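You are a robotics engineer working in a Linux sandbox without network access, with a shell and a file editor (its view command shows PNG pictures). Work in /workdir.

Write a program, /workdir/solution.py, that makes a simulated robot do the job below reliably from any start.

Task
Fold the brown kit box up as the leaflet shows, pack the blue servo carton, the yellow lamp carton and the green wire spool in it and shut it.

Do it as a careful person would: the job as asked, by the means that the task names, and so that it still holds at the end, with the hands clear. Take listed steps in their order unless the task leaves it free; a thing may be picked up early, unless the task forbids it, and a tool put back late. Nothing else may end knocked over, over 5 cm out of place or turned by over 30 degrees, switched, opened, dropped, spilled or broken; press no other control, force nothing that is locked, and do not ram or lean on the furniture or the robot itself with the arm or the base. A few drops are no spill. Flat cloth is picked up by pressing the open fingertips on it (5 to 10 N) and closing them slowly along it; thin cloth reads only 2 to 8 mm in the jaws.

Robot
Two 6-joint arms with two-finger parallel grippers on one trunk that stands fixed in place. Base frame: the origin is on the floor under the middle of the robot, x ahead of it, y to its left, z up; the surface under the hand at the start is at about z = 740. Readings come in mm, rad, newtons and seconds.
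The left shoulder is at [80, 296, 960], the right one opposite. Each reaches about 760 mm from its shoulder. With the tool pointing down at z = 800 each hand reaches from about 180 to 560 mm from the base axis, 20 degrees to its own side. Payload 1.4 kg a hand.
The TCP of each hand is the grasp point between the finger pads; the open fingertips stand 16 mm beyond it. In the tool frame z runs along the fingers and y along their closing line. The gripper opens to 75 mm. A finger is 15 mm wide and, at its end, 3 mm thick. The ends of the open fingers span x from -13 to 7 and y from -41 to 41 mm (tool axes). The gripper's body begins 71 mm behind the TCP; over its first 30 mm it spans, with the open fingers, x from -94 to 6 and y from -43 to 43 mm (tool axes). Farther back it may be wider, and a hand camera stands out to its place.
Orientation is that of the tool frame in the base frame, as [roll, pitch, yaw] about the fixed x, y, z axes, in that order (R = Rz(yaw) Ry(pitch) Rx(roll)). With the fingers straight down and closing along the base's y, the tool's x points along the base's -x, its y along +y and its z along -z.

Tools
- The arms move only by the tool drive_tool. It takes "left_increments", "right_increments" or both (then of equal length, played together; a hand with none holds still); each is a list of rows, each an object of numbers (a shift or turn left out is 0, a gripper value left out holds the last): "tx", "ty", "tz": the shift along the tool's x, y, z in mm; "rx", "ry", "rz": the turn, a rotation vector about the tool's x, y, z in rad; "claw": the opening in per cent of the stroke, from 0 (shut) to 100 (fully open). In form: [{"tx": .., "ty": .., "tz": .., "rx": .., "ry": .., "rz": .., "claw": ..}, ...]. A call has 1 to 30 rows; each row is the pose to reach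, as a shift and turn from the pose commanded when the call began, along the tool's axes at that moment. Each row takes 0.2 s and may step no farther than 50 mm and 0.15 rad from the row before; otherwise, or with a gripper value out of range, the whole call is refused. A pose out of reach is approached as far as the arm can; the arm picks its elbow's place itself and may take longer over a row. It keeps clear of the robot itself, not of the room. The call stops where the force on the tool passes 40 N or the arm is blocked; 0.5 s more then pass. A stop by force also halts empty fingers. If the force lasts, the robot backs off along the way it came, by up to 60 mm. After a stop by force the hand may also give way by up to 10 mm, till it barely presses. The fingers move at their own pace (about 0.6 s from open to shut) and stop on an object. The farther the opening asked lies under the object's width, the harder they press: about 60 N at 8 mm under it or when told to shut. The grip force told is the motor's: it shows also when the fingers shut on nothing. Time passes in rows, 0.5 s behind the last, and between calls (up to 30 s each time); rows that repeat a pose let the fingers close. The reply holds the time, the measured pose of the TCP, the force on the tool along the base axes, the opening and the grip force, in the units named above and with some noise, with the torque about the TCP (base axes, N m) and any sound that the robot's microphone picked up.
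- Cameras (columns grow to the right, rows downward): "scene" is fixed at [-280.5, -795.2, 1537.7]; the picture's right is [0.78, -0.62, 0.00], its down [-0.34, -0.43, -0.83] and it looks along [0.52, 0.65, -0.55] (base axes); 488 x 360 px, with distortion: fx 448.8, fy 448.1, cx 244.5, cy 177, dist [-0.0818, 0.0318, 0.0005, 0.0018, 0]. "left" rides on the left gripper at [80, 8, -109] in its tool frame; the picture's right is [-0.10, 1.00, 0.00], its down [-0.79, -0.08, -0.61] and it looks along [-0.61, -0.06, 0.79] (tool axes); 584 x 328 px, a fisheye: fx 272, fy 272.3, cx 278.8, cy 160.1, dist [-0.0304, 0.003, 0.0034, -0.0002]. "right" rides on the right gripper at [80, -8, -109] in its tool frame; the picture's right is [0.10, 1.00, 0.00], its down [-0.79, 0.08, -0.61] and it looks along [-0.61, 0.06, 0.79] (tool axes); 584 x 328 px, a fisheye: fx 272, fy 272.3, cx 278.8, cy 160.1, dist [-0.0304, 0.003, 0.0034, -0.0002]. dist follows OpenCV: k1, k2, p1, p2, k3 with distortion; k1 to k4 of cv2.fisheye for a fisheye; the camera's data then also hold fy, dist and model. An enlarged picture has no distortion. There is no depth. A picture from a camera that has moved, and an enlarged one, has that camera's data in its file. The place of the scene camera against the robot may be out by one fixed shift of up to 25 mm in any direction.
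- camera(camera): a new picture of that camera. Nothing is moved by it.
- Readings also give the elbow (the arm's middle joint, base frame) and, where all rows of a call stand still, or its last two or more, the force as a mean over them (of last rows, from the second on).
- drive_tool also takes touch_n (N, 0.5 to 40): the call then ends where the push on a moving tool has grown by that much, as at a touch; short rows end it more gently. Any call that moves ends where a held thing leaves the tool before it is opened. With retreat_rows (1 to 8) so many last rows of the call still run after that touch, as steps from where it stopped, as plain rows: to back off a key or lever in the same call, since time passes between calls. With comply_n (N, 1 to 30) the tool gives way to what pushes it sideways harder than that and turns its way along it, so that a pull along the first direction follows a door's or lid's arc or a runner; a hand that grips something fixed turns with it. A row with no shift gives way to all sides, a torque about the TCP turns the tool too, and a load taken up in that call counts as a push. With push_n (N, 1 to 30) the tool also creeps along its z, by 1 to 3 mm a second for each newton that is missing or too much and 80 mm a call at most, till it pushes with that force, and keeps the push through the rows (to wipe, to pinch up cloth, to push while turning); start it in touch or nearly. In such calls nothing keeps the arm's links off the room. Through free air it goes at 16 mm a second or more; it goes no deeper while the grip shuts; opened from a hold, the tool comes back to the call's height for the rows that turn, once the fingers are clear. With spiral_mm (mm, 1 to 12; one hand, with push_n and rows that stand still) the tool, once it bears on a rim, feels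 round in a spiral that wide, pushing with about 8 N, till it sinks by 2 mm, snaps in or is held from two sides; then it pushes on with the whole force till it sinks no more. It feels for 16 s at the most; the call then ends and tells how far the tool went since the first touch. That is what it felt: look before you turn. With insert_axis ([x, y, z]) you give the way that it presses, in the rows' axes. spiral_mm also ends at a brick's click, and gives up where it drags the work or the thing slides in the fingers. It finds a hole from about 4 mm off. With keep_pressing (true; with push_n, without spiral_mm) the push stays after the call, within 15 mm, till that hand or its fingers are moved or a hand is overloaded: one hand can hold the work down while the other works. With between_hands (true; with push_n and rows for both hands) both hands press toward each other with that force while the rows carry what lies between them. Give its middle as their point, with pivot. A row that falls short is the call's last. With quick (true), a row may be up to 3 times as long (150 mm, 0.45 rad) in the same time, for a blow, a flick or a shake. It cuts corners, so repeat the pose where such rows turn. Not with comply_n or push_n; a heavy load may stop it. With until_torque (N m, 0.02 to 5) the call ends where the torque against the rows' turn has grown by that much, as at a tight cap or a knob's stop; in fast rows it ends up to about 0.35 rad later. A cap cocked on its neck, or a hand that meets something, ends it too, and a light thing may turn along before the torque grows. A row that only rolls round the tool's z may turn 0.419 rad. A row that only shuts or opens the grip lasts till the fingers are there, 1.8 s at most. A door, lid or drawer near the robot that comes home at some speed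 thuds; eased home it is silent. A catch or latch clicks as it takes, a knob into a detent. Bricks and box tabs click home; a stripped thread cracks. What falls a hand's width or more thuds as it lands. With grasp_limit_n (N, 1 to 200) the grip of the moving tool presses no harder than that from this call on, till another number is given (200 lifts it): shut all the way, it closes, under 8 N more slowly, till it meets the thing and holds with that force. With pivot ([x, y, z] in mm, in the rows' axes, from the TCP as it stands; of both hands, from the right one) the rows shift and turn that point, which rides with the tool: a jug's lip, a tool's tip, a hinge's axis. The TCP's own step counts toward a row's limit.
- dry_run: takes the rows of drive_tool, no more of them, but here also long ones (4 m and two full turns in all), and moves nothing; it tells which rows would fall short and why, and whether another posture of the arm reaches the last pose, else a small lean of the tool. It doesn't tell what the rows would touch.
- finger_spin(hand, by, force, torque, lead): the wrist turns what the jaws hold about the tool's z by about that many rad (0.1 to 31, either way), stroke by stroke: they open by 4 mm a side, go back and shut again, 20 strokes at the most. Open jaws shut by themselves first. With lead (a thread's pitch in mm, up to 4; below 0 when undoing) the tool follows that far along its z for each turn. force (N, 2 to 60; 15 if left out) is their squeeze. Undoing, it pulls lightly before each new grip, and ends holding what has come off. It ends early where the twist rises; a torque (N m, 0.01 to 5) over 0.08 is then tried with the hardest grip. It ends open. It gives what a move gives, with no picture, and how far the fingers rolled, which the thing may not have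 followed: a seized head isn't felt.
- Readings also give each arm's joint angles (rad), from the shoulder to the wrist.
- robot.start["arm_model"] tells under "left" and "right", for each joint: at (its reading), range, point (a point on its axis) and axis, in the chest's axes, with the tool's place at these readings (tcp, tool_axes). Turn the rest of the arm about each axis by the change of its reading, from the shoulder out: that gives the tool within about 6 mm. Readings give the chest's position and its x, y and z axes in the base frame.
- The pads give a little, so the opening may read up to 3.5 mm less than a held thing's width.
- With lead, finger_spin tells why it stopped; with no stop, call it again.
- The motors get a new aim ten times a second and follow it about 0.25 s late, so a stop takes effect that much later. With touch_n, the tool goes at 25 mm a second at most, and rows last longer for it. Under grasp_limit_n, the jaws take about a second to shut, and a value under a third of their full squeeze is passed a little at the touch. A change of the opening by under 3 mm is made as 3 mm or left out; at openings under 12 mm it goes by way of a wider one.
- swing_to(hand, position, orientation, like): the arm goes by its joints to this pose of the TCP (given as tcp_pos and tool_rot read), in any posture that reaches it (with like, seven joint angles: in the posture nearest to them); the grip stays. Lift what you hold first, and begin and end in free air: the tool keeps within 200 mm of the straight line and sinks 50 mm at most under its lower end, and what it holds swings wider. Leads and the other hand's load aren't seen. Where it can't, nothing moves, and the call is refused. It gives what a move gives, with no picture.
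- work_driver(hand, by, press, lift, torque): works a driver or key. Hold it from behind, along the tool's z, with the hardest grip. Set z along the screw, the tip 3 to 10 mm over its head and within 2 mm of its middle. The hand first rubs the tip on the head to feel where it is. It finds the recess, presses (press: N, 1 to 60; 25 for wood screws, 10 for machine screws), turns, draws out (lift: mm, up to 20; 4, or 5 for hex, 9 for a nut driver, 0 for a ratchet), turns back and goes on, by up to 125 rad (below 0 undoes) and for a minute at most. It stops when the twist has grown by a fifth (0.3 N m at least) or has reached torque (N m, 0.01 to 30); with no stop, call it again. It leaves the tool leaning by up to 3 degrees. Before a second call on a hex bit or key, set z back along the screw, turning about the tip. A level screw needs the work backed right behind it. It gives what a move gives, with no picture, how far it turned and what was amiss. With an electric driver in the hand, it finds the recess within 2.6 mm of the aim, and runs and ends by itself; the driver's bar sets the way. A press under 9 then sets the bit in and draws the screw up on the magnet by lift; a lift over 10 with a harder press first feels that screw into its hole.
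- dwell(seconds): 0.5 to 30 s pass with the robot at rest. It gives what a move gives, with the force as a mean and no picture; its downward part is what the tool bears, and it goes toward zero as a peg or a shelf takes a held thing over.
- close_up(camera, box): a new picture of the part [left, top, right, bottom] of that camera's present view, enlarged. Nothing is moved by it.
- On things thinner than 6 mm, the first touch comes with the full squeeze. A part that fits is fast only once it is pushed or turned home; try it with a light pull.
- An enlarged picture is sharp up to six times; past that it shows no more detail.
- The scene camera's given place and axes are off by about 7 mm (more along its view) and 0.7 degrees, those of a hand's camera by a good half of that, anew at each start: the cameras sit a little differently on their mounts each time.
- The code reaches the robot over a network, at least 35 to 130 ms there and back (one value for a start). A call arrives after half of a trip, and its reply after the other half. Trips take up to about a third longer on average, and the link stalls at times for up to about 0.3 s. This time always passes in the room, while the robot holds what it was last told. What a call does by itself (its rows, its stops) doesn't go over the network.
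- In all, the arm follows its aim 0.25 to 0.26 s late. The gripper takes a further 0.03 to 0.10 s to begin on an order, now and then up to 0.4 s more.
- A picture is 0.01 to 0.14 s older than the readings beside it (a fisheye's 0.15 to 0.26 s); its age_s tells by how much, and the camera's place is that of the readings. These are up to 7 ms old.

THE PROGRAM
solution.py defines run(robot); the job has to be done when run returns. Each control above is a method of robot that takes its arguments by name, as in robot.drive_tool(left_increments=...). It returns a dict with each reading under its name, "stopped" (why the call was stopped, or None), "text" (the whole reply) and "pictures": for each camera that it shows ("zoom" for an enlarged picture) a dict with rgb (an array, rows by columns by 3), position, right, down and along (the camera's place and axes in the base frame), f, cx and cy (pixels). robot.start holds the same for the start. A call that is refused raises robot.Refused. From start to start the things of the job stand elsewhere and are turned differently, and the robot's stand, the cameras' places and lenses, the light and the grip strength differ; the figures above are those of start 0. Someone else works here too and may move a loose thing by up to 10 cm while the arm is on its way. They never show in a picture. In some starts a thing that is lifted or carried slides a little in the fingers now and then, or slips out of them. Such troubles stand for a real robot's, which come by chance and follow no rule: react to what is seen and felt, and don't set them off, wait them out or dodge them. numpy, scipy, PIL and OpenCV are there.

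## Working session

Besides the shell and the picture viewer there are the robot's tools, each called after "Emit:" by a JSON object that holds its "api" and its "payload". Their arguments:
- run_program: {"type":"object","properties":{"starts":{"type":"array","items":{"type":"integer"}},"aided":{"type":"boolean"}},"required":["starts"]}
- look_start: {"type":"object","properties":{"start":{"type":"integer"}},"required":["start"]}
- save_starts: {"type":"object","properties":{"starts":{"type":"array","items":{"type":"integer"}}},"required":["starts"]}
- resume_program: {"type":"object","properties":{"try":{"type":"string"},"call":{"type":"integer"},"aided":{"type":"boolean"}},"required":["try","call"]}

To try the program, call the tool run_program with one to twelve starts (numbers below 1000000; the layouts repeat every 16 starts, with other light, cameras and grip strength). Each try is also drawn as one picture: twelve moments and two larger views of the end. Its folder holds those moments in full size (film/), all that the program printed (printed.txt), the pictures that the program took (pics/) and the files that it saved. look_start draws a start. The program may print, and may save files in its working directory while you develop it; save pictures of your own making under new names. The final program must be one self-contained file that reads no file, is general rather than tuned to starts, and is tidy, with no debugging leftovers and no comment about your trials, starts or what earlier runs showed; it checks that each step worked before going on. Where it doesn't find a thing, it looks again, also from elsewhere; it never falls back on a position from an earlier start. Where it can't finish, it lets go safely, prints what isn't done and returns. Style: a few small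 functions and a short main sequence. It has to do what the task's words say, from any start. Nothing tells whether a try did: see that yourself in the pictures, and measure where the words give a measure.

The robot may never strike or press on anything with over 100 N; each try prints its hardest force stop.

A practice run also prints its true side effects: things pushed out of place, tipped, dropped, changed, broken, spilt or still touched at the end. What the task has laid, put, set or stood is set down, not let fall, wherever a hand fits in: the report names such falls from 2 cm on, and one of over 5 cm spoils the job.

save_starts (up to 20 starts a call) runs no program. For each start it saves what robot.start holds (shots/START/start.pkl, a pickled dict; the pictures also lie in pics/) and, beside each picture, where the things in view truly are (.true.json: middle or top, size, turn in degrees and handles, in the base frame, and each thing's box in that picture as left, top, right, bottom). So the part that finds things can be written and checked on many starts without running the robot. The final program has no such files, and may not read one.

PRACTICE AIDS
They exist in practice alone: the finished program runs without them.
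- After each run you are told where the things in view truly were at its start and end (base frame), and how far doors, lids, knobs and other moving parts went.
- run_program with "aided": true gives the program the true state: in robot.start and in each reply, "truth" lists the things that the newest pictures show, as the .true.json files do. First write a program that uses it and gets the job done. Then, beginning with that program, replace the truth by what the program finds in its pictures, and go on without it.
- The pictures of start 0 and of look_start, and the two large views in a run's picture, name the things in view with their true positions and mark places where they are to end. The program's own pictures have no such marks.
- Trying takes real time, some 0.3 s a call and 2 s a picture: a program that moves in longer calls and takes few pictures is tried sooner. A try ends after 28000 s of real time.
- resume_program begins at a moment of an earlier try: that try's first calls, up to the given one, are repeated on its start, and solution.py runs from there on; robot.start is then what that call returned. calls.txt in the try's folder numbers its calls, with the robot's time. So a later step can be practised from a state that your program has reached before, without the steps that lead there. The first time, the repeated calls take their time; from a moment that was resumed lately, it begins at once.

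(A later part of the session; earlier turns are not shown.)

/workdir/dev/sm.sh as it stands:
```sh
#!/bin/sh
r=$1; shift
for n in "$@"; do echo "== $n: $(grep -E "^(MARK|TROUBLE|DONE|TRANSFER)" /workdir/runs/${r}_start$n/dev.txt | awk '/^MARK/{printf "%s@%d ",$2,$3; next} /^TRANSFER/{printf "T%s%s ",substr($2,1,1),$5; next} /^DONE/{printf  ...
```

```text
truly, at the start (base frame, mm): brown kit box middle [490.0, -44.0, 741.0], turned 172.0 degrees; blue servo carton middle [516.0, 226.0, 751.0], turned -73.0 degrees; brown kit box inside top [489.0, -46.0, 743.0], turned 172.0 degrees; yellow lamp carton middle [592.0, 302.0, 750.0], turned 87.0 degrees; green wire spool middle [703.0, 174.0, 751.0], turned 74.0 degrees; brown kit box right back ear middle [360.0, -132.0, 741.0], turned to 0.0 degrees (shut 90.0, open 0.0); brown kit box right side middle [375.0, -27.0, 741.0], turned to 0.0 degrees (shut 90.0, open 0.0); brown kit box right lid wing middle [355.0, -236.0, 741.0], turned to 0.0 degrees (shut 90.0, open 0.0); brown kit box right front ear middle [391.0, 79.0, 741.0], turned to -0.0 degrees (shut 90.0, open 0.0); brown kit box back wall middle [474.0, -149.0, 741.0], turned to -0.0 degrees (shut 90.0, open 0.0); folded orange t-shirt middle [41.0, 588.0, 771.0], turned 1.0 degrees; folded orange t-shirt middle [38.0, 580.0, 750.0], turned -1.0 degrees; brown kit box lid middle [460.0, -248.0, 741.0], turned to 0.0 degrees (shut 90.0, open 0.0); brown kit box front wall middle [505.0, 60.0, 741.0], turned to -0.0 degrees (shut 90.0, open 0.0); brown kit box wall top middle [509.0, 88.0, 741.0], turned to -0.0 degrees (shut 90.0, open 0.0); brown kit box inner wall middle [513.0, 114.0, 741.0], turned to 0.0 degrees (shut 90.0, open 0.0)
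truly, at the end (base frame, mm): brown kit box middle [400.0, -28.0, 741.0], turned 165.0 degrees; blue servo carton middle [429.0, -65.0, 754.0], turned -139.0 degrees; brown kit box inside top [400.0, -29.0, 743.0], turned 165.0 degrees; yellow lamp carton middle [352.0, -47.0, 753.0], turned -71.0 degrees; green wire spool middle [397.0, -8.0, 754.0], turned -27.0 degrees; folded orange t-shirt middle [41.0, 588.0, 771.0], turned 1.0 degrees; brown kit box back wall middle [379.0, -108.0, 766.0], turned to 87.5 degrees (shut 90.0, open 0.0); brown kit box right back ear middle [317.0, -87.0, 766.0], turned to 89.4 degrees (shut 90.0, open 0.0); brown kit box wall top middle [420.0, 48.0, 789.0], turned to 94.6 degrees (shut 90.0, open 0.0); brown kit box lid middle [398.0, -35.0, 787.0], turned to 94.4 degrees (shut 90.0, open 0.0)
truly, parts that move: brown kit box right back ear turns from 90 (shut) to 0 (open) degrees: 0 at the start, -77.4 to 164.6 on the way, 89.4 at the end; brown kit box right side turns from 90 (shut) to 0 (open) degrees: 0 at the start, 0 to 160.5 on the way, 89.8 at the end; brown kit box right lid wing turns from 90 (shut) to 0 (open) degrees: 0 at the start, -0.5 to 152.3 on the way, 89.1 at the end; brown kit box right front ear turns from 90 (shut) to 0 (open) degrees: -0 at the start, -77.4 to 160.1 on the way, 89.6 at the end; brown kit box back wall turns from 90 (shut) to 0 (open) degrees: -0 at the start, -1 to 90.5 on the way, 87.5 at the end; brown kit box lid turns from 90 (shut) to 0 (open) degrees: 0 at the start, -0.2 to 94.4 on the way, 94.4 at the end; brown kit box front wall turns from 90 (shut) to 0 (open) degrees: -0 at the start, -0.1 to 90.6 on the way, 89.4 at the end; brown kit box wall top turns from 90 (shut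) to 0 (open) degrees: -0 at the start, -0 to 98.8 on the way, 94.6 at the end

start 39: the program ran to its end; ended at 1591 s after 801 calls; force stops 2, the hardest at 40 N; side effects: none; picture: runs/076_start39/film.png
truly, at the start (base frame, mm): brown kit box middle [428.0, -65.0, 741.0], turned 141.0 degrees; blue servo carton middle [525.0, 281.0, 751.0], turned -162.0 degrees; brown kit box inside top [426.0, -66.0, 743.0], turned 141.0 degrees; yellow lamp carton middle [551.0, 189.0, 750.0], turned -81.0 degrees; green wire spool middle [699.0, 155.0, 751.0], turned -24.0 degrees; brown kit box right back ear middle [272.0, -74.0, 741.0], turned to 0.0 degrees (shut 90.0, open 0.0); brown kit box back wall middle [361.0, -147.0, 741.0], turned to -0.0 degrees (shut 90.0, open 0.0); brown kit box right side middle [337.0, 8.0, 741.0], turned to 0.0 degrees (shut 90.0, open 0.0); brown kit box right lid wing middle [214.0, -162.0, 741.0], turned to 0.0 degrees (shut 90.0, open 0.0); brown kit box lid middle [298.0, -225.0, 741.0], turned to -0.0 degrees (shut 90.0, open 0.0); brown kit box right front ear middle [405.0, 92.0, 741.0], turned to -0.0 degrees (shut 90.0, open 0.0); brown kit box left back ear middle [452.0, -219.0, 741.0], turned to 0.0 degrees (shut 90.0, open 0.0); brown kit box left side middle [518.0, -137.0, 741.0], turned to 0.0 degrees (shut 90.0, open 0.0); brown kit box front wall middle [494.0, 18.0, 741.0], turned to -0.0 degrees (shut 90.0, open 0.0); brown kit box left lid wing middle [379.0, -294.0, 741.0], turned to 0.0 degrees (shut 90.0, open 0.0); brown kit box lid flap middle [238.0, -300.0, 741.0], turned to 0.0 degrees (shut 90.0, open 0.0)
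truly, at the end (base frame, mm): brown kit box middle [408.0, -8.0, 741.0], turned 175.0 degrees; brown kit box inside top [408.0, -9.0, 743.0], turned 175.0 degrees; yellow lamp carton middle [360.0, -33.0, 753.0], turned -77.0 degrees; folded orange t-shirt middle [-9.0, 588.0, 771.0], turned 1.0 degrees; brown kit box right back ear middle [337.0, -80.0, 766.0], turned to 89.6 degrees (shut 90.0, open 0.0); brown kit box back wall middle [401.0, -90.0, 766.0], turned to 87.4 degrees (shut 90.0, open 0.0); brown kit box right front ear middle [353.0, 76.0, 766.0], turned to 89.6 degrees (shut 90.0, open 0.0); brown kit box wall top middle [415.0, 71.0, 790.0], turned to 82.5 degrees (shut 90.0, open 0.0); brown kit box front wall middle [415.0, 74.0, 766.0], turned to 89.4 degrees (shut 90.0, open 0.0); brown kit box inner wall middle [415.0, 67.0, 767.0], turned to 96.6 degrees (shut 90.0, open 0.0)
truly, parts that move: brown kit box right back ear turns from 90 (shut) to 0 (open) degrees: 0 at the start, -76 to 163.4 on the way, 89.6 at the end; brown kit box back wall turns from 90 (shut) to 0 (open) degrees: -0 at the start, -0.1 to 90.7 on the way, 87.4 at the end; brown kit box right side turns from 90 (shut) to 0 (open) degrees: 0 at the start, 0 to 160.1 on the way, 89.3 at the end; brown kit box right lid wing turns from 90 (shut) to 0 (open) degrees: 0 at the start, 0 to 151.3 on the way, 88.7 at the end; brown kit box lid turns from 90 (shut) to 0 (open) degrees: -0 at the start, -0.2 to 93.5 on the way, 93.5 at the end; brown kit box right front ear turns from 90 (shut) to 0 (open) degrees: -0 at the start, -76 to 164.8 on the way, 89.6 at the end; brown kit box left back ear turns from 90 (shut) to 0 (open) degrees: 0 at the start, -65.3 to 150.8 on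 the way, 89.4 at the end; brown kit box left side turns from 90 (shut) to 0 (open) degrees: 0 at the start, 0 to 158 on the way, 89.4 at the end

start 40: the program ran to its end; ended at 2207 s after 1090 calls; force stops 3, the hardest at 40 N; side effects: none; picture: runs/076_start40/film.png
truly, at the start (base frame, mm): brown kit box middle [351.0, -79.0, 741.0], turned 173.0 degrees; blue servo carton middle [587.0, 241.0, 751.0], turned -69.0 degrees; brown kit box inside top [351.0, -81.0, 743.0], turned 173.0 degrees; yellow lamp carton middle [341.0, 196.0, 750.0], turned 100.0 degrees; green wire spool middle [387.0, 321.0, 751.0], turned 171.0 degrees; brown kit box right side middle [236.0, -66.0, 741.0], turned to 0.0 degrees (shut 90.0, open 0.0); brown kit box right front ear middle [249.0, 41.0, 741.0], turned to -0.0 degrees (shut 90.0, open 0.0); brown kit box front wall middle [363.0, 26.0, 741.0], turned to -0.0 degrees (shut 90.0, open 0.0); brown kit box right back ear middle [224.0, -170.0, 741.0], turned to 0.0 degrees (shut 90.0, open 0.0); brown kit box wall top middle [366.0, 53.0, 741.0], turned to -0.0 degrees (shut 90.0, open 0.0); brown kit box back wall middle [339.0, -184.0, 741.0], turned to -0.0 degrees (shut 90.0, open 0.0); brown kit box inner wall middle [369.0, 80.0, 741.0], turned to 0.0 degrees (shut 90.0, open 0.0); brown kit box left side middle [466.0, -93.0, 741.0], turned to 0.0 degrees (shut 90.0, open 0.0); brown kit box left front ear middle [478.0, 14.0, 741.0], turned to -0.0 degrees (shut 90.0, open 0.0); brown kit box right lid wing middle [222.0, -275.0, 741.0], turned to 0.0 degrees (shut 90.0, open 0.0); brown kit box left back ear middle [453.0, -197.0, 741.0], turned to 0.0 degrees (shut 90.0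, open 0.0)
truly, at the end (base frame, mm): brown kit box middle [382.0, -10.0, 741.0], turned 176.0 degrees; blue servo carton middle [416.0, -40.0, 754.0], turned -162.0 degrees; brown kit box inside top [382.0, -12.0, 743.0], turned 176.0 degrees; yellow lamp carton middle [274.0, -239.0, 750.0], turned 132.0 degrees; brown kit box lid flap middle [371.0, -183.0, 926.0], turned to 61.3 degrees (shut 90.0, open 0.0); brown kit box right lid wing middle [286.0, -140.0, 852.0], turned to 90.1 degrees (shut 90.0, open 0.0); brown kit box lid middle [372.0, -161.0, 842.0], turned to 24.1 degrees (shut 90.0, open 0.0); brown kit box left lid wing middle [460.0, -152.0, 852.0], turned to 89.5 degrees (shut 90.0, open 0.0); brown kit box back wall middle [375.0, -110.0, 757.0], turned to 40.3 degrees (shut 90.0, open 0.0); brown kit box right back ear middle [312.0, -82.0, 766.0], turned to 94.2 degrees (shut 90.0, open 0.0); brown kit box right front ear middle [325.0, 72.0, 766.0], turned to 89.6 degrees (shut 90.0, open 0.0); brown kit box wall top middle [387.0, 68.0, 789.0], turned to 92.9 degrees (shut 90.0, open 0.0); brown kit box front wall middle [388.0, 71.0, 766.0], turned to 89.4 degrees (shut 90.0, open 0.0); brown kit box left back ear middle [442.0, -92.0, 766.0], turned to 92.2 degrees (shut 90.0, open 0.0); brown kit box inner wall middle [387.0, 64.0, 766.0], turned to 86.3 degrees (shut 90.0, open 0.0)
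truly, parts that move: brown kit box right side turns from 90 (shut) to 0 (open) degrees: 0 at the start, 0 to 157.9 on the way, 89.5 at the end; brown kit box right front ear turns from 90 (shut) to 0 (open) degrees: -0 at the start, -69.2 to 156.5 on the way, 89.6 at the end; brown kit box front wall turns from 90 (shut) to 0 (open) degrees: -0 at the start, -0.2 to 90.7 on the way, 89.4 at the end; brown kit box right back ear turns from 90 (shut) to 0 (open) degrees: 0 at the start, -62.7 to 164.1 on the way, 94.2 at the end; brown kit box wall top turns from 90 (shut) to 0 (open) degrees: -0 at the start, -0.1 to 98.7 on the way, 92.9 at the end; brown kit box back wall turns from 90 (shut) to 0 (open) degrees: -0 at the start, -0.9 to 88.4 on the way, 40.3 at the end; brown kit box inner wall turns from 90 (shut) to 0 (open) degrees: 0 at the start, -1 to 109.7 on the way, 86.3 at the end; brown kit box left side turns from 90 (shut) to 0 (open) degrees: 0 at the start, 0 to 146.4 on the way, 89.5 at the end

start 42: the program ran to its end; ended at 2147 s after 1018 calls; force stops 2, the hardest at 40 N; side effects: none; picture: runs/076_start42/film.png
truly, at the start (base frame, mm): brown kit box middle [427.0, -77.0, 741.0], turned 147.0 degrees; blue servo carton middle [511.0, 313.0, 751.0], turned -129.0 degrees; brown kit box inside top [426.0, -79.0, 743.0], turned 147.0 degrees; yellow lamp carton middle [604.0, 153.0, 750.0], turned 167.0 degrees; green wire spool middle [429.0, 167.0, 751.0], turned 92.0 degrees; brown kit box right back ear middle [273.0, -102.0, 741.0], turned to 0.0 degrees (shut 90.0, open 0.0); brown kit box right side middle [330.0, -14.0, 741.0], turned to 0.0 degrees (shut 90.0, open 0.0); brown kit box back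 wall middle [369.0, -166.0, 741.0], turned to -0.0 degrees (shut 90.0, open 0.0); brown kit box right lid wing middle [224.0, -194.0, 741.0], turned to 0.0 degrees (shut 90.0, open 0.0); brown kit box right front ear middle [389.0, 76.0, 741.0], turned to -0.0 degrees (shut 90.0, open 0.0); brown kit box lid middle [314.0, -250.0, 741.0], turned to 0.0 degrees (shut 90.0, open 0.0); brown kit box front wall middle [485.0, 11.0, 741.0], turned to -0.0 degrees (shut 90.0, open 0.0); brown kit box left back ear middle [466.0, -229.0, 741.0], turned to 0.0 degrees (shut 90.0, open 0.0); brown kit box left side middle [523.0, -141.0, 741.0], turned to 0.0 degrees (shut 90.0, open 0.0); brown kit box wall top middle [500.0, 34.0, 741.0], turned to -0.0 degrees (shut 90.0, open 0.0); brown kit box inner wall middle [515.0, 56.0, 741.0], turned to 0.0 degrees (shut 90.0, open 0.0)
truly, at the end (base frame, mm): brown kit box middle [399.0, -18.0, 741.0], turned 167.0 degrees; brown kit box inside top [399.0, -20.0, 743.0], turned 167.0 degrees; yellow lamp carton middle [354.0, -31.0, 753.0], turned 107.0 degrees; green wire spool middle [408.0, 9.0, 754.0], turned 42.0 degrees; folded orange t-shirt middle [-9.0, 588.0, 771.0], turned 1.0 degrees; brown kit box back wall middle [381.0, -99.0, 766.0], turned to 87.5 degrees (shut 90.0, open 0.0); brown kit box right front ear middle [355.0, 72.0, 766.0], turned to 89.6 degrees (shut 90.0, open 0.0); brown kit box wall top middle [417.0, 58.0, 790.0], turned to 88.2 degrees (shut 90.0, open 0.0); brown kit box front wall middle [417.0, 62.0, 766.0], turned to 89.4 degrees (shut 90.0, open 0.0); brown kit box inner wall middle [416.0, 55.0, 766.0], turned to 91.0 degrees (shut 90.0, open 0.0)
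truly, parts that move: brown kit box right back ear turns from 90 (shut) to 0 (open) degrees: 0 at the start, -74.9 to 164.6 on the way, 89.5 at the end; brown kit box right side turns from 90 (shut) to 0 (open) degrees: 0 at the start, 0 to 159.8 on the way, 89.4 at the end; brown kit box back wall turns from 90 (shut) to 0 (open) degrees: -0 at the start, -0.4 to 90.7 on the way, 87.5 at the end; brown kit box right lid wing turns from 90 (shut) to 0 (open) degrees: 0 at the start, 0 to 147.6 on the way, 87.7 at the end; brown kit box right front ear turns from 90 (shut) to 0 (open) degrees: -0 at the start, -75 to 156 on the way, 89.6 at the end; brown kit box lid turns from 90 (shut) to 0 (open) degrees: 0 at the start, -0.2 to 93.5 on the way, 93.5 at the end; brown kit box front wall turns from 90 (shut) to 0 (open) degrees: -0 at the start, -0.1 to 90.6 on the way, 89.4 at the end; brown kit box left back ear turns from 90 (shut) to 0 (open) degrees: 0 at the start, -76.8 to 160.5 on the way, 89.5 at the end

start 43: the program ran to its end; ended at 1934 s after 927 calls; force stops 0; side effects: none; picture: runs/076_start43/film.png
truly, at the start (base frame, mm): brown kit box middle [454.0, -115.0, 741.0], turned 175.0 degrees; blue servo carton middle [437.0, 182.0, 751.0], turned 101.0 degrees; brown kit box inside top [454.0, -117.0, 743.0], turned 175.0 degrees; yellow lamp carton middle [548.0, 289.0, 750.0], turned 94.0 degrees; green wire spool middle [694.0, 224.0, 751.0], turned 87.0 degrees; brown kit box right side middle [339.0, -106.0, 741.0], turned to 0.0 degrees (shut 90.0, open 0.0); brown kit box right front ear middle [348.0, 1.0, 741.0], turned to -0.0 degrees (shut 90.0, open 0.0); brown kit box right back ear middle [331.0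, -211.0, 741.0], turned to 0.0 degrees (shut 90.0, open 0.0); brown kit box inner wall middle [467.0, 45.0, 741.0], turned to 0.0 degrees (shut 90.0, open 0.0); brown kit box front wall middle [463.0, -9.0, 741.0], turned to -0.0 degrees (shut 90.0, open 0.0); brown kit box wall top middle [465.0, 18.0, 741.0], turned to -0.0 degrees (shut 90.0, open 0.0); brown kit box back wall middle [446.0, -220.0, 741.0], turned to -0.0 degrees (shut 90.0, open 0.0); brown kit box right lid wing middle [332.0, -315.0, 741.0], turned to 0.0 degrees (shut 90.0, open 0.0); brown kit box left side middle [570.0, -124.0, 741.0], turned to 0.0 degrees (shut 90.0, open 0.0); brown kit box lid middle [438.0, -321.0, 741.0], turned to 0.0 degrees (shut 90.0, open 0.0); brown kit box left front ear middle [578.0, -17.0, 741.0], turned to -0.0 degrees (shut 90.0, open 0.0)
truly, at the end (base frame, mm): brown kit box middle [401.0, -10.0, 741.0], turned 175.0 degrees; brown kit box inside top [401.0, -12.0, 743.0], turned 175.0 degrees; brown kit box right back ear middle [330.0, -82.0, 766.0], turned to 89.4 degrees (shut 90.0, open 0.0); brown kit box back wall middle [394.0, -93.0, 766.0], turned to 87.4 degrees (shut 90.0, open 0.0); brown kit box wall top middle [408.0, 68.0, 789.0], turned to 93.1 degrees (shut 90.0, open 0.0); brown kit box front wall middle [409.0, 71.0, 766.0], turned to 89.4 degrees (shut 90.0, open 0.0); brown kit box left back ear middle [458.0, -94.0, 766.0], turned to 89.4 degrees (shut 90.0, open 0.0); brown kit box inner wall middle [408.0, 64.0, 766.0], turned to 86.1 degrees (shut 90.0, open 0.0); brown kit box lid flap middle [408.0, 60.0, 766.0], turned to 85.8 degrees (shut 90.0, open 0.0)
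truly, parts that move: brown kit box right side turns from 90 (shut) to 0 (open) degrees: 0 at the start, 0 to 160.1 on the way, 89.7 at the end; brown kit box right front ear turns from 90 (shut) to 0 (open) degrees: -0 at the start, -76.1 to 160 on the way, 89.6 at the end; brown kit box right back ear turns from 90 (shut) to 0 (open) degrees: 0 at the start, -76 to 162.9 on the way, 89.4 at the end; brown kit box inner wall turns from 90 (shut) to 0 (open) degrees: 0 at the start, -0.9 to 112.7 on the way, 86.1 at the end; brown kit box front wall turns from 90 (shut) to 0 (open) degrees: -0 at the start, -0.1 to 90.7 on the way, 89.4 at the end; brown kit box wall top turns from 90 (shut) to 0 (open) degrees: -0 at the start, -0.1 to 98.3 on the way, 93.1 at the end; brown kit box back wall turns from 90 (shut) to 0 (open) degrees: -0 at the start, -1.1 to 90.6 on the way, 87.4 at the end; brown kit box right lid wing turns from 90 (shut) to 0 (open) degrees: 0 at the start, 0 to 151.5 on the way, 88.7 at the end

start 46: the program ran to its end; ended at 1732 s after 827 calls; force stops 1, the hardest at 40 N; side effects: none; picture: runs/076_start46/film.png
truly, at the start (base frame, mm): brown kit box middle [446.0, 89.0, 741.0], turned 163.0 degrees; blue servo carton middle [598.0, 291.0, 751.0], turned 156.0 degrees; brown kit box inside top [445.0, 87.0, 743.0], turned 163.0 degrees; yellow lamp carton middle [733.0, 261.0, 750.0], turned 98.0 degrees; green wire spool middle [669.0, 389.0, 751.0], turned 15.0 degrees; brown kit box right back ear middle [304.0, 23.0, 741.0], turned to 0.0 degrees (shut 90.0, open 0.0); brown kit box right lid wing middle [282.0, -79.0, 741.0], turned to 0.0 degrees (shut 90.0, open 0.0); brown kit box right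 front ear middle [368.0, 226.0, 741.0], turned to -0.0 degrees (shut 90.0, open 0.0); brown kit box back wall middle [414.0, -12.0, 741.0], turned to -0.0 degrees (shut 90.0, open 0.0); brown kit box right side middle [335.0, 124.0, 741.0], turned to -0.0 degrees (shut 90.0, open 0.0); brown kit box lid middle [384.0, -108.0, 741.0], turned to -0.0 degrees (shut 90.0, open 0.0); brown kit box wall top middle [486.0, 216.0, 741.0], turned to -0.0 degrees (shut 90.0, open 0.0); brown kit box front wall middle [478.0, 190.0, 741.0], turned to -0.0 degrees (shut 90.0, open 0.0); brown kit box inner wall middle [494.0, 241.0, 741.0], turned to 0.0 degrees (shut 90.0, open 0.0); brown kit box lid flap middle [355.0, -200.0, 741.0], turned to 0.0 degrees (shut 90.0, open 0.0); brown kit box left lid wing middle [483.0, -143.0, 741.0], turned to 0.0 degrees (shut 90.0, open 0.0)
truly, at the end (base frame, mm): brown kit box middle [404.0, -2.0, 741.0], turned 174.0 degrees; brown kit box inside top [404.0, -4.0, 743.0], turned 174.0 degrees; folded orange t-shirt middle [41.0, 688.0, 771.0], turned 1.0 degrees; brown kit box right front ear middle [350.0, 82.0, 766.0], turned to 89.6 degrees (shut 90.0, open 0.0); brown kit box back wall middle [396.0, -84.0, 766.0], turned to 87.4 degrees (shut 90.0, open 0.0); folded orange t-shirt middle [38.0, 680.0, 750.0], turned -1.0 degrees; brown kit box wall top middle [412.0, 76.0, 790.0], turned to 88.9 degrees (shut 90.0, open 0.0); brown kit box front wall middle [412.0, 79.0, 766.0], turned to 89.4 degrees (shut 90.0, open 0.0); brown kit box inner wall middle [411.0, 72.0, 766.0], turned to 90.3 degrees (shut 90.0, open 0.0); brown kit box lid flap middle [411.0, 68.0, 767.0], turned to 86.1 degrees (shut 90.0, open 0.0)
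truly, parts that move: brown kit box right back ear turns from 90 (shut) to 0 (open) degrees: 0 at the start, -70.6 to 165 on the way, 89.4 at the end; brown kit box right lid wing turns from 90 (shut) to 0 (open) degrees: 0 at the start, 0 to 150.8 on the way, 88.3 at the end; brown kit box right front ear turns from 90 (shut) to 0 (open) degrees: -0 at the start, -70.7 to 159.4 on the way, 89.6 at the end; brown kit box back wall turns from 90 (shut) to 0 (open) degrees: -0 at the start, -0.2 to 90.7 on the way, 87.4 at the end; brown kit box right side turns from 90 (shut) to 0 (open) degrees: -0 at the start, -0 to 158.4 on the way, 89.6 at the end; brown kit box lid turns from 90 (shut) to 0 (open) degrees: -0 at the start, -0.2 to 93.6 on the way, 93.6 at the end; brown kit box wall top turns from 90 (shut) to 0 (open) degrees: -0 at the start, -0.1 to 98.6 on the way, 88.9 at the end; brown kit box front wall turns from 90 (shut) to 0 (open) degrees: -0 at the start, -0.2 to 90.6 on the way, 89.4 at the end

start 36: the program ran to its end; ended at 2037 s after 1026 calls; force stops 3, the hardest at 40 N; side effects: none; picture: runs/076_start36/film.png
truly, at the start (base frame, mm): brown kit box middle [353.0, -169.0, 741.0], turned 99.0 degrees; blue servo carton middle [555.0, 88.0, 751.0], turned 178.0 degrees; brown kit box inside top [351.0, -170.0, 743.0], turned 99.0 degrees; yellow lamp carton middle [606.0, -60.0, 750.0], turned -84.0 degrees; green wire spool middle [462.0, 25.0, 751.0], turned 73.0 degrees; brown kit box back wall middle [248.0, -185.0, 741.0], turned to -0.0 degrees (shut 90.0, open 0.0); brown kit box right back ear middle [231.0, -71.0, 741.0], turned to 0.0 degrees (shut 90.0, open 0.0); brown kit box right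 side middle [335.0, -55.0, 741.0], turned to 0.0 degrees (shut 90.0, open 0.0); brown kit box lid middle [149.0, -201.0, 741.0], turned to 0.0 degrees (shut 90.0, open 0.0); brown kit box left back ear middle [266.0, -299.0, 741.0], turned to 0.0 degrees (shut 90.0, open 0.0); brown kit box left side middle [370.0, -284.0, 741.0], turned to 0.0 degrees (shut 90.0, open 0.0); brown kit box right lid wing middle [130.0, -97.0, 741.0], turned to 0.0 degrees (shut 90.0, open 0.0); brown kit box front wall middle [457.0, -153.0, 741.0], turned to -0.0 degrees (shut 90.0, open 0.0); brown kit box right front ear middle [441.0, -39.0, 741.0], turned to -0.0 degrees (shut 90.0, open 0.0); brown kit box left lid wing middle [162.0, -305.0, 741.0], turned to 0.0 degrees (shut 90.0, open 0.0); brown kit box wall top middle [484.0, -149.0, 741.0], turned to -0.0 degrees (shut 90.0, open 0.0)
truly, at the end (base frame, mm): brown kit box middle [406.0, 2.0, 741.0], turned 175.0 degrees; brown kit box inside top [406.0, 0.0, 743.0], turned 175.0 degrees; yellow lamp carton middle [365.0, -25.0, 753.0], turned -55.0 degrees; green wire spool middle [401.0, 33.0, 754.0], turned 121.0 degrees; box leaflet middle [492.0, -411.0, 873.0], turned -143.0 degrees; folded orange t-shirt middle [480.0, 635.0, 771.0], turned -44.0 degrees; brown kit box right back ear middle [334.0, -71.0, 766.0], turned to 89.4 degrees (shut 90.0, open 0.0); folded orange t-shirt middle [472.0, 631.0, 750.0], turned -46.0 degrees; brown kit box right front ear middle [350.0, 85.0, 766.0], turned to 89.6 degrees (shut 90.0, open 0.0); brown kit box back wall middle [399.0, -81.0, 766.0], turned to 87.4 degrees (shut 90.0, open 0.0); brown kit box wall top middle [412.0, 80.0, 790.0], turned to 88.6 degrees (shut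 90.0, open 0.0); brown kit box front wall middle [413.0, 83.0, 766.0], turned to 89.4 degrees (shut 90.0, open 0.0); brown kit box inner wall middle [412.0, 76.0, 766.0], turned to 90.5 degrees (shut 90.0, open 0.0); brown kit box lid flap middle [412.0, 72.0, 768.0], turned to 86.4 degrees (shut 90.0, open 0.0)
truly, parts that move: brown kit box back wall turns from 90 (shut) to 0 (open) degrees: -0 at the start, -0.5 to 90.6 on the way, 87.4 at the end; brown kit box right back ear turns from 90 (shut) to 0 (open) degrees: 0 at the start, -77.5 to 158.8 on the way, 89.4 at the end; brown kit box right side turns from 90 (shut) to 0 (open) degrees: 0 at the start, 0 to 160.5 on the way, 89.3 at the end; brown kit box lid turns from 90 (shut) to 0 (open) degrees: 0 at the start, -0.7 to 93.2 on the way, 93.2 at the end; brown kit box left back ear turns from 90 (shut) to 0 (open) degrees: 0 at the start, -78.3 to 150.2 on the way, 89.4 at the end; brown kit box left side turns from 90 (shut) to 0 (open) degrees: 0 at the start, 0 to 160.8 on the way, 89.3 at the end; brown kit box right lid wing turns from 90 (shut) to 0 (open) degrees: 0 at the start, 0 to 151.3 on the way, 88.6 at the end; brown kit box front wall turns from 90 (shut) to 0 (open) degrees: -0 at the start, -0.3 to 90.6 on the way, 89.4 at the end

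start 45: the program ran to its end; ended at 1982 s after 1000 calls; force stops 1, the hardest at 40 N; side effects: none; picture: runs/076_start45/film.png
truly, at the start (base frame, mm): brown kit box middle [274.0, -165.0, 741.0], turned 140.0 degrees; blue servo carton middle [517.0, -147.0, 751.0], turned -57.0 degrees; brown kit box inside top [273.0, -166.0, 743.0], turned 140.0 degrees; yellow lamp carton middle [533.0, 35.0, 750.0], turned 95.0 degrees; green wire spool middle [473.0, -219.0, 751.0], turned -54.0 degrees; brown kit box right front ear middle [254.0, -8.0, 741.0], turned to -0.0 degrees (shut 90.0, open 0.0); brown kit box left side middle [363.0, -239.0, 741.0], turned to 0.0 degrees (shut 90.0, open 0.0); brown kit box left back ear middle [295.0, -320.0, 741.0], turned to 0.0 degrees (shut 90.0, open 0.0); brown kit box wall top middle [359.0, -63.0, 741.0], turned to -0.0 degrees (shut 90.0, open 0.0); brown kit box inner wall middle [377.0, -42.0, 741.0], turned to 0.0 degrees (shut 90.0, open 0.0); brown kit box front wall middle [342.0, -84.0, 741.0], turned to -0.0 degrees (shut 90.0, open 0.0); box leaflet middle [350.0, -481.0, 873.0], turned -144.0 degrees; brown kit box left front ear middle [432.0, -157.0, 741.0], turned to -0.0 degrees (shut 90.0, open 0.0); brown kit box right side middle [185.0, -91.0, 741.0], turned to 0.0 degrees (shut 90.0, open 0.0); brown kit box back wall middle [206.0, -246.0, 741.0], turned to -0.0 degrees (shut 90.0, open 0.0); brown kit box left lid wing middle [220.0, -393.0, 741.0], turned to 0.0 degrees (shut 90.0, open 0.0)
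truly, at the end (base frame, mm): brown kit box middle [397.0, -17.0, 741.0], turned 167.0 degrees; brown kit box inside top [397.0, -19.0, 743.0], turned 167.0 degrees; box leaflet middle [349.0, -493.0, 873.0], turned -146.0 degrees; brown kit box right back ear middle [316.0, -79.0, 766.0], turned to 89.5 degrees (shut 90.0, open 0.0); brown kit box back wall middle [379.0, -98.0, 766.0], turned to 87.4 degrees (shut 90.0, open 0.0); brown kit box right front ear middle [353.0, 73.0, 766.0], turned to 89.6 degrees (shut 90.0, open 0.0); brown kit box wall top middle [414.0, 59.0, 790.0], turned to 89.7 degrees (shut 90.0, open 0.0); brown kit box front wall middle [415.0, 62.0, 766.0], turned to 89.4 degrees (shut 90.0, open 0.0); brown kit box inner wall middle [414.0, 56.0, 766.0], turned to 89.5 degrees (shut 90.0, open 0.0)
truly, parts that move: brown kit box right front ear turns from 90 (shut) to 0 (open) degrees: -0 at the start, -75.5 to 158.9 on the way, 89.6 at the end; brown kit box left side turns from 90 (shut) to 0 (open) degrees: 0 at the start, 0 to 159.6 on the way, 89.4 at the end; brown kit box left back ear turns from 90 (shut) to 0 (open) degrees: 0 at the start, -74.4 to 159.3 on the way, 89.4 at the end; brown kit box wall top turns from 90 (shut) to 0 (open) degrees: -0 at the start, -0 to 98.5 on the way, 89.7 at the end; brown kit box inner wall turns from 90 (shut) to 0 (open) degrees: 0 at the start, -0.9 to 110.3 on the way, 89.5 at the end; brown kit box front wall turns from 90 (shut) to 0 (open) degrees: -0 at the start, -0.5 to 90.6 on the way, 89.4 at the end; brown kit box left front ear turns from 90 (shut) to 0 (open) degrees: -0 at the start, -74.4 to 161.6 on the way, 89.6 at the end; brown kit box right side turns from 90 (shut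) to 0 (open) degrees: 0 at the start, 0 to 159.9 on the way, 89.4 at the end

start 34: the program ran to its end; ended at 1503 s after 772 calls; force stops 0; side effects: none; picture: runs/076_start34/film.png
truly, at the start (base frame, mm): brown kit box middle [414.0, -106.0, 741.0], turned -162.0 degrees; blue servo carton middle [397.0, 198.0, 751.0], turned -97.0 degrees; brown kit box inside top [414.0, -108.0, 743.0], turned -162.0 degrees; yellow lamp carton middle [583.0, 174.0, 750.0], turned 151.0 degrees; green wire spool middle [484.0, 276.0, 751.0], turned 77.0 degrees; brown kit box right side middle [303.0, -141.0, 741.0], turned to 0.0 degrees (shut 90.0, open 0.0); brown kit box right front ear middle [271.0, -38.0, 741.0], turned to -0.0 degrees (shut 90.0, open 0.0); brown kit box front wall middle [382.0, -5.0, 741.0], turned to -0.0 degrees (shut 90.0, open 0.0); brown kit box wall top middle [374.0, 21.0, 741.0], turned to -0.0 degrees (shut 90.0, open 0.0); brown kit box inner wall middle [366.0, 47.0, 741.0], turned to 0.0 degrees (shut 90.0, open 0.0); brown kit box right back ear middle [335.0, -241.0, 741.0], turned to 0.0 degrees (shut 90.0, open 0.0); brown kit box back wall middle [446.0, -207.0, 741.0], turned to -0.0 degrees (shut 90.0, open 0.0); brown kit box left side middle [524.0, -71.0, 741.0], turned to 0.0 degrees (shut 90.0, open 0.0); brown kit box left front ear middle [492.0, 31.0, 741.0], turned to -0.0 degrees (shut 90.0, open 0.0); brown kit box left back ear middle [556.0, -172.0, 741.0], turned to 0.0 degrees (shut 90.0, open 0.0); brown kit box right lid wing middle [376.0, -338.0, 741.0], turned to 0.0 degrees (shut 90.0, open 0.0)
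truly, at the end (base frame, mm): brown kit box middle [413.0, -20.0, 741.0], turned 175.0 degrees; brown kit box inside top [413.0, -22.0, 743.0], turned 175.0 degrees; yellow lamp carton middle [373.0, -43.0, 753.0], turned 128.0 degrees; green wire spool middle [402.0, 10.0, 754.0], turned 62.0 degrees; folded orange t-shirt middle [-9.0, 588.0, 771.0], turned 1.0 degrees; brown kit box back wall middle [406.0, -102.0, 766.0], turned to 87.5 degrees (shut 90.0, open 0.0); brown kit box wall top middle [420.0, 58.0, 789.0], turned to 91.1 degrees (shut 90.0, open 0.0); brown kit box left back ear middle [471.0, -104.0, 765.0], turned to 89.4 degrees (shut 90.0, open 0.0); brown kit box front wall middle [421.0, 62.0, 766.0], turned to 89.4 degrees (shut 90.0, open 0.0); brown kit box inner wall middle [420.0, 55.0, 766.0], turned to 88.1 degrees (shut 90.0, open 0.0)
truly, parts that move: brown kit box right side turns from 90 (shut) to 0 (open) degrees: 0 at the start, 0 to 160.5 on the way, 89.6 at the end; brown kit box right front ear turns from 90 (shut) to 0 (open) degrees: -0 at the start, -77.2 to 160.7 on the way, 89.6 at the end; brown kit box front wall turns from 90 (shut) to 0 (open) degrees: -0 at the start, -0.1 to 90.7 on the way, 89.4 at the end; brown kit box wall top turns from 90 (shut) to 0 (open) degrees: -0 at the start, -0.1 to 98.6 on the way, 91.1 at the end; brown kit box inner wall turns from 90 (shut) to 0 (open) degrees: 0 at the start, -1.4 to 110.4 on the way, 88.1 at the end; brown kit box right back ear turns from 90 (shut) to 0 (open) degrees: 0 at the start, -77.2 to 167.9 on the way, 89.4 at the end; brown kit box back wall turns from 90 (shut) to 0 (open) degrees: -0 at the start, -0.5 to 90.5 on the way, 87.5 at the end; brown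 kit box left side turns from 90 (shut) to 0 (open) degrees: 0 at the start, 0 to 160.3 on the way, 90 at the end
```

```bash
cd /workdir/dev; ./sm.sh 076 18 22 25 33 39 40 42 43 46 36 45 34; grep -h -E "^(DONE|FAILED)" ../runs/076_*/dev.txt
```

```text
== 18: surveyed@85 sides@455 pried@939 front@1053 raised@1191 wings@1469 Tb-2.18 Ty-0.52 Tg0.39 packed@1613 DONE end@1713 
== 22: surveyed@92 Tg0.57 Tb0.1 Ty-0.23 sides@527 pried@979 front@1074 raised@1207 wings@1481 Tb-1.2 Ty-2.17 Ty-1.13 Tg0.19 packed@1647 DONE end@1748 
== 25: surveyed@89 sides@400 pried@784 front@877 raised@1019 wings@1301 Tb-1.6 Tb-1.41 Ty-2.06 Ty-1.58 Tg0.05 packed@1478 DONE end@1594 
== 33: surveyed@85 sides@395 pried@747 front@855 raised@1005 wings@1294 Tb-1.56 Ty-1.03 Tg-1.42 packed@1428 DONE end@1548 
== 39: surveyed@92 sides@323 pried@786 front@886 raised@1015 wings@1288 Tb-1.49 Ty-1.43 Tg-1.14 packed@1444 DONE end@1590 
== 40: surveyed@88 Tg-3.22 Ty-0.45 Tb-2.93 sides@648 pried@1323 front@1456 raised@1604 wings@1862 Tb-1.77 Ty-inf Ty-2.85 Ty-inf Ty-2.34 Ty-inf Ty-1.95 Ty-inf Ty-2.14 Ty-inf Ty-2.12 Ty-inf Ty-2.05 Ty-inf Ty-2.16 Ty-inf Ty-1.88 Ty-inf Ty-1.78 Ty-inf Ty-2.59 Ty-inf Ty-1.84 Ty-inf Ty-2.22 end@2206 
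== 42: surveyed@88 Tg0.57 [the work is out of reach] [the work is out of reach] [the work is out of reach] [the work is out of reach] [the work is out of reach] [the work is out of reach] [the work is out of reach] sides@702 pried@1144 pried@1282 front@1379 raised@1601 wings@1861 Tb-2.11 Ty-1.33 [the yellow lamp carton could not be carr] Ty-2.14 Tg0.4 packed@2029 DONE end@2147 
== 43: surveyed@88 sides@715 pried@1180 front@1323 raised@1399 wings@1681 Tb-1.14 Ty-1.42 Tg-1.05 packed@1822 DONE end@1933 
== 46: surveyed@92 sides@453 pried@860 front@1002 raised@1146 wings@1439 Tb-1.27 Ty-4.55 Ty-2.6 Ty-0.93 Tg-0.43 packed@1633 DONE end@1732 
== 36: surveyed@84 sides@406 Tg-4.37 Tb-5.33 Ty-5.4 pried@1034 pried@1182 front@1297 raised@1502 wings@1772 Tb-1.55 Ty-inf Ty-6.21 Ty-2.54 Tg0.13 packed@1922 DONE end@2036 
== 45: surveyed@79 Ty-0.19 Tg-0.81 Tb-1.69 sides@456 Tb-1.55 Tg-3.64 Tb-2.52 Tg-1.25 [the green wire spool could not be carrie] Tb-2.36 Tg-inf Tb-3.25 Tg-inf pried@1081 front@1223 raised@1414 wings@1680 Tb-1.69 Ty-1.11 Tg-inf Tg-3.69 Tg-0.38 packed@1859 DONE end@1982 
== 34: surveyed@84 sides@419 pried@793 front@873 raised@989 wings@1263 Tb-1.56 Ty-1.6 Tg0.52 packed@1392 DONE end@1502 
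DONE fw89 wt94 iw86 bw88 l95 lf85 rs90 rfe90 rbe89 rlw88 ls90 lfe90 lbe89 llw89
DONE fw89 wt90 iw90 bw87 l94 lf86 rs89 rfe90 rbe89 rlw89 ls89 lfe90 lbe94 llw90
DONE fw89 wt89 iw90 bw88 l94 lf85 rs90 rfe90 rbe90 rlw88 ls90 lfe90 lbe89 llw88
DONE fw89 wt95 iw84 bw88 l94 lf85 rs90 rfe90 rbe89 rlw89 ls91 lfe90 lbe90 llw89
DONE fw89 wt91 iw88 bw88 l94 lf85 rs90 rfe90 rbe89 rlw88 ls90 lfe90 lbe89 llw88
DONE fw89 wt89 iw90 bw87 l93 lf86 rs89 rfe90 rbe89 rlw89 ls89 lfe90 lbe89 llw89
DONE fw89 wt82 iw97 bw87 l94 lf86 rs89 rfe90 rbe90 rlw89 ls89 lfe90 lbe89 llw89
FAILED fw89 wt93 iw86 bw40 l24 lf61 rs90 rfe90 rbe94 rlw90 ls90 lfe90 lbe92 llw90
DONE fw89 wt88 iw91 bw88 l94 lf86 rs89 rfe90 rbe90 rlw88 ls91 lfe90 lbe90 llw89
DONE fw89 wt93 iw86 bw87 l94 lf86 rs90 rfe90 rbe89 rlw89 ls90 lfe90 lbe89 llw89
DONE fw89 wt90 iw90 bw87 l94 lf86 rs89 rfe90 rbe90 rlw88 ls89 lfe90 lbe89 llw88
DONE fw89 wt89 iw90 bw87 l94 lf86 rs90 rfe90 rbe89 rlw88 ls90 lfe90 lbe89 llw89
```

```bash
cd /workdir/dev; awk '/^MARK wings/{f=1} f' ../runs/076_start40/dev.txt | grep -v "^     \." | cut -c1-220 | head -120
```

```text
MARK wings 1862.6 (406,-26,95) fw90 wt90 iw90 bw41 l24 lf62 rs90 rfe90 rbe94 rlw90 ls90 lfe90 lbe93 llw90
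  plan (406,-26,95) -inf None way [[387.0, -18.0, 177.0]]
SLIDE [-9.  4. 41.] right side left 0.96
    see150 l t1873 118/9 (404,-28,95)  | true (406,-27,95) lf116 | amiss rfe
    see151 l t1887 113/14 (388,-19,135)  | true (390,-17,135) lf116 
SLIDE [-1.  1. 41.] right side left 0.96
    see152 l t1896 153/49 (389,-16,135)  | true (390,-17,135) lf116 
    see153 l t1910 180/15 (382,-10,177)  | true (382,-10,176) lf116 
  plan (382,-10,177) 0.85 right way None
TRANSFER blue servo carton -1.77 ('left', 0, 60, [[0.02, 0.52, -0.85], [-0.23, -7.18, 20.63]], '(416,-40,198)')
    see154 nothing
item blue servo carton 1 (630,437,286) 22.0 0.9 0 ([636.0, 438.0, 751.0], -73.0, 0)
    see155 nothing
item blue servo carton 1 (632,438,288) 22.0 0.8 5 ([636.0, 438.0, 751.0], -73.0, 0)
  close [1.5 0.9 0. ] 1 [-0.6  0.1 -0.4]
    see156 nothing
item blue servo carton 1 (633,439,287) 22.0 0.5 1 ([635.0, 438.0, 752.0], -73.0, 0)
  slip 5.6
    see157 l t1933 80/18 (380,-11,177)  | true (382,-10,176)  
    see158 l t1941 132/26 (381,-9,177)  | true (382,-10,176)  | amiss lf
    see159 nothing
item blue servo carton 1 (417,-43,20) 22.0 0.6 0 ([416.0, -40.0, 754.0], -162.0, 0)
TRANSFER yellow lamp carton -inf None
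TRANSFER yellow lamp carton -2.85 ('right', 1, 60, [[0.33, -0.03, -0.94], [-0.29, 0.21, 20.3]], '(376,-280,95)')
    see160 nothing
item yellow lamp carton 1 (561,-447,9) 20.0 0.4 0 ([558.0, -451.0, 750.0], 8.0, 0)
    see161 nothing
item yellow lamp carton 1 (562,-447,9) 20.0 0.4 0 ([558.0, -451.0, 750.0], 8.0, 0)
  close [0.9 0.2 0. ] 0 [-1.3  0.3  1.1]
    see162 nothing
item yellow lamp carton 1 (562,-444,17) 20.0 0.6 10 ([558.0, -449.0, 751.0], 12.0, 3)
  slip 3.9
    see163 nothing
item yellow lamp carton 1 (373,-281,276) 20.0 0.4 0 ([369.0, -279.0, 750.0], 95.0, 0)
TRANSFER yellow lamp carton -inf None
TRANSFER yellow lamp carton -2.34 ('right', 1, 60, [[-0.35, -0.09, -0.93], [0.78, 0.81, 21.18]], '(290,-267,334)')
    see164 nothing
item yellow lamp carton 1 (371,-278,276) 20.0 0.3 0 ([369.0, -279.0, 750.0], 95.0, 0)
    see165 nothing
item yellow lamp carton 1 (373,-277,97) 20.0 0.5 9 ([369.0, -279.0, 750.0], 95.0, 0)
  close [2.  1.6 0. ] 1 [-1.6  0.3  0. ]
    see166 nothing
item yellow lamp carton 1 (367,-278,93) 20.0 1.1 10 ([366.0, -279.0, 750.0], 100.0, 0)
  slip 0.1
    see167 nothing
item yellow lamp carton 1 (287,-268,334) 20.0 0.3 0 ([285.0, -267.0, 750.0], 153.0, 0)
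TRANSFER yellow lamp carton -inf None
TRANSFER yellow lamp carton -1.95 ('right', 1, 60, [[-0.29, -0.05, -0.96], [6.29, 0.5, 20.83]], '(272,-235,326)')
    see168 nothing
item yellow lamp carton 1 (287,-266,334) 20.0 0.2 0 ([285.0, -267.0, 750.0], 153.0, 0)
    see169 nothing
item yellow lamp carton 1 (288,-265,335) 20.0 0.5 4 ([285.0, -267.0, 750.0], 153.0, 0)
  close [1.4 1.2 0. ] 1 [-2.   0.  -0.4]
    see170 nothing
item yellow lamp carton 1 (288,-267,334) 20.0 2.7 10 ([284.0, -268.0, 750.0], 154.0, 0)
  slip 3.4
    see171 nothing
item yellow lamp carton 1 (268,-236,325) 20.0 0.2 0 ([267.0, -235.0, 750.0], 145.0, 0)
TRANSFER yellow lamp carton -inf None
TRANSFER yellow lamp carton -2.14 ('right', 1, 60, [[-0.32, -0.05, -0.95], [9.07, 0.5, 21.1]], '(297,-248,324)')
    see172 nothing
item yellow lamp carton 1 (268,-236,325) 20.0 0.3 0 ([267.0, -235.0, 750.0], 145.0, 0)
    see173 nothing
item yellow lamp carton 1 (269,-235,326) 20.0 0.4 8 ([267.0, -235.0, 750.0], 145.0, 0)
  close [1.  1.5 0. ] 1 [-1.5  0.2  0.6]
    see174 nothing
item yellow lamp carton 1 (267,-239,315) 20.0 2.4 8 ([265.0, -237.0, 750.0], 143.0, 0)
  slip 3.1
    see175 nothing
item yellow lamp carton 1 (293,-248,323) 20.0 0.3 0 ([292.0, -247.0, 750.0], 143.0, 0)
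TRANSFER yellow lamp carton -inf None
TRANSFER yellow lamp carton -2.12 ('right', 1, 60, [[-0.16, -0.09, -0.98], [-0.18, 0.8, 21.04]], '(296,-242,317)')
    see176 nothing
item yellow lamp carton 1 (292,-247,324) 20.0 0.6 0 ([292.0, -247.0, 750.0], 143.0, 0)
    see177 nothing
item yellow lamp carton 1 (295,-233,39) 20.0 4.5 3 ([292.0, -247.0, 750.0], 143.0, 0)
  close [ 2.7 13.6  0. ] 75 [-1.7  0.7 -1.1]
    see178 nothing
item yellow lamp carton 1 (292,-247,324) 20.0 0.7 0 ([292.0, -247.0, 750.0], 143.0, 0)
TRANSFER yellow lamp carton -inf None
TRANSFER yellow lamp carton -2.05 ('right', 1, 60, [[-0.27, -0.06, -0.96], [3.22, 0.54, 20.8]], '(312,-257,328)')
    see179 nothing
item yellow lamp carton 1 (293,-247,324) 20.0 0.4 0 ([292.0, -247.0, 750.0], 143.0, 0)
    see180 nothing
item yellow lamp carton 1 (295,-245,325) 20.0 0.4 7 ([292.0, -247.0, 750.0], 143.0, 0)
  close [2.3 1.9 0. ] 1 [-1.7  0.6  0.2]
    see181 nothing
item yellow lamp carton 1 (297,-237,360) 20.0 2.9 11 ([291.0, -249.0, 750.0], 146.0, 0)
  slip 0.3
    see182 nothing
item yellow lamp carton 1 (314,-260,326) 20.0 0.2 0 ([313.0, -259.0, 750.0], 147.0, 0)
TRANSFER yellow lamp carton -inf None
TRANSFER yellow lamp carton -2.16 ('right', 1, 60, [[-0.17, -0.02, -0.98], [-2.1, 0.3, 20.33]], '(306,-247,344)')
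    see183 nothing
item yellow lamp carton 1 (314,-258,327) 20.0 0.7 0 ([313.0, -259.0, 750.0], 147.0, 0)
    see184 nothing
item yellow lamp carton 1 (316,-256,328) 20.0 3.9 3 ([313.0, -259.0, 750.0], 147.0, 0)
  close [2.3 2.1 0. ] 1 [-1.2  0.9  0.2]
    see185 nothing
item yellow lamp carton 1 (317,-249,355) 20.0 3.1 10 ([312.0, -260.0, 750.0], 145.0, 0)
  slip -0.9
    see186 nothing
item yellow lamp carton 1 (307,-250,346) 20.0 0.3 0 ([306.0, -249.0, 750.0], 166.0, 0)
TRANSFER yellow lamp carton -inf None
TRANSFER yellow lamp carton -1.88 ('right', 1, 60, [[-0.25, 0.01, -0.97], [1.31, -0.1, 20.23]], '(310,-251,333)')
    see187 nothing
item yellow lamp carton 1 (307,-249,346) 20.0 0.2 0 ([306.0, -249.0, 750.0], 166.0, 0)
    see188 nothing
item yellow lamp carton 1 (308,-248,348) 20.0 0.3 7 ([306.0, -249.0, 750.0], 166.0, 0)
  close [1.5 1.9 0. ] 2 [-1.8  0.2  1.4]
    see189 nothing
item yellow lamp carton 1 (306,-239,19) 20.0 3.1 8 ([305.0, -250.0, 750.0], 169.0, 0)
  slip -0.9
    see190 nothing
item yellow lamp carton 1 (311,-253,333) 20.0 0.2 0 ([309.0, -253.0, 750.0], 153.0, 0)
TRANSFER yellow lamp carton -inf None
TRANSFER yellow lamp carton -1.78 ('right', 1, 60, [[-0.4, 0.03, -0.92], [5.49, -0.31, 20.91]], '(277,-229,338)')
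    see191 nothing
item yellow lamp carton 1 (311,-254,333) 20.0 0.2 0 ([309.0, -253.0, 750.0], 153.0, 0)
    see192 nothing
```

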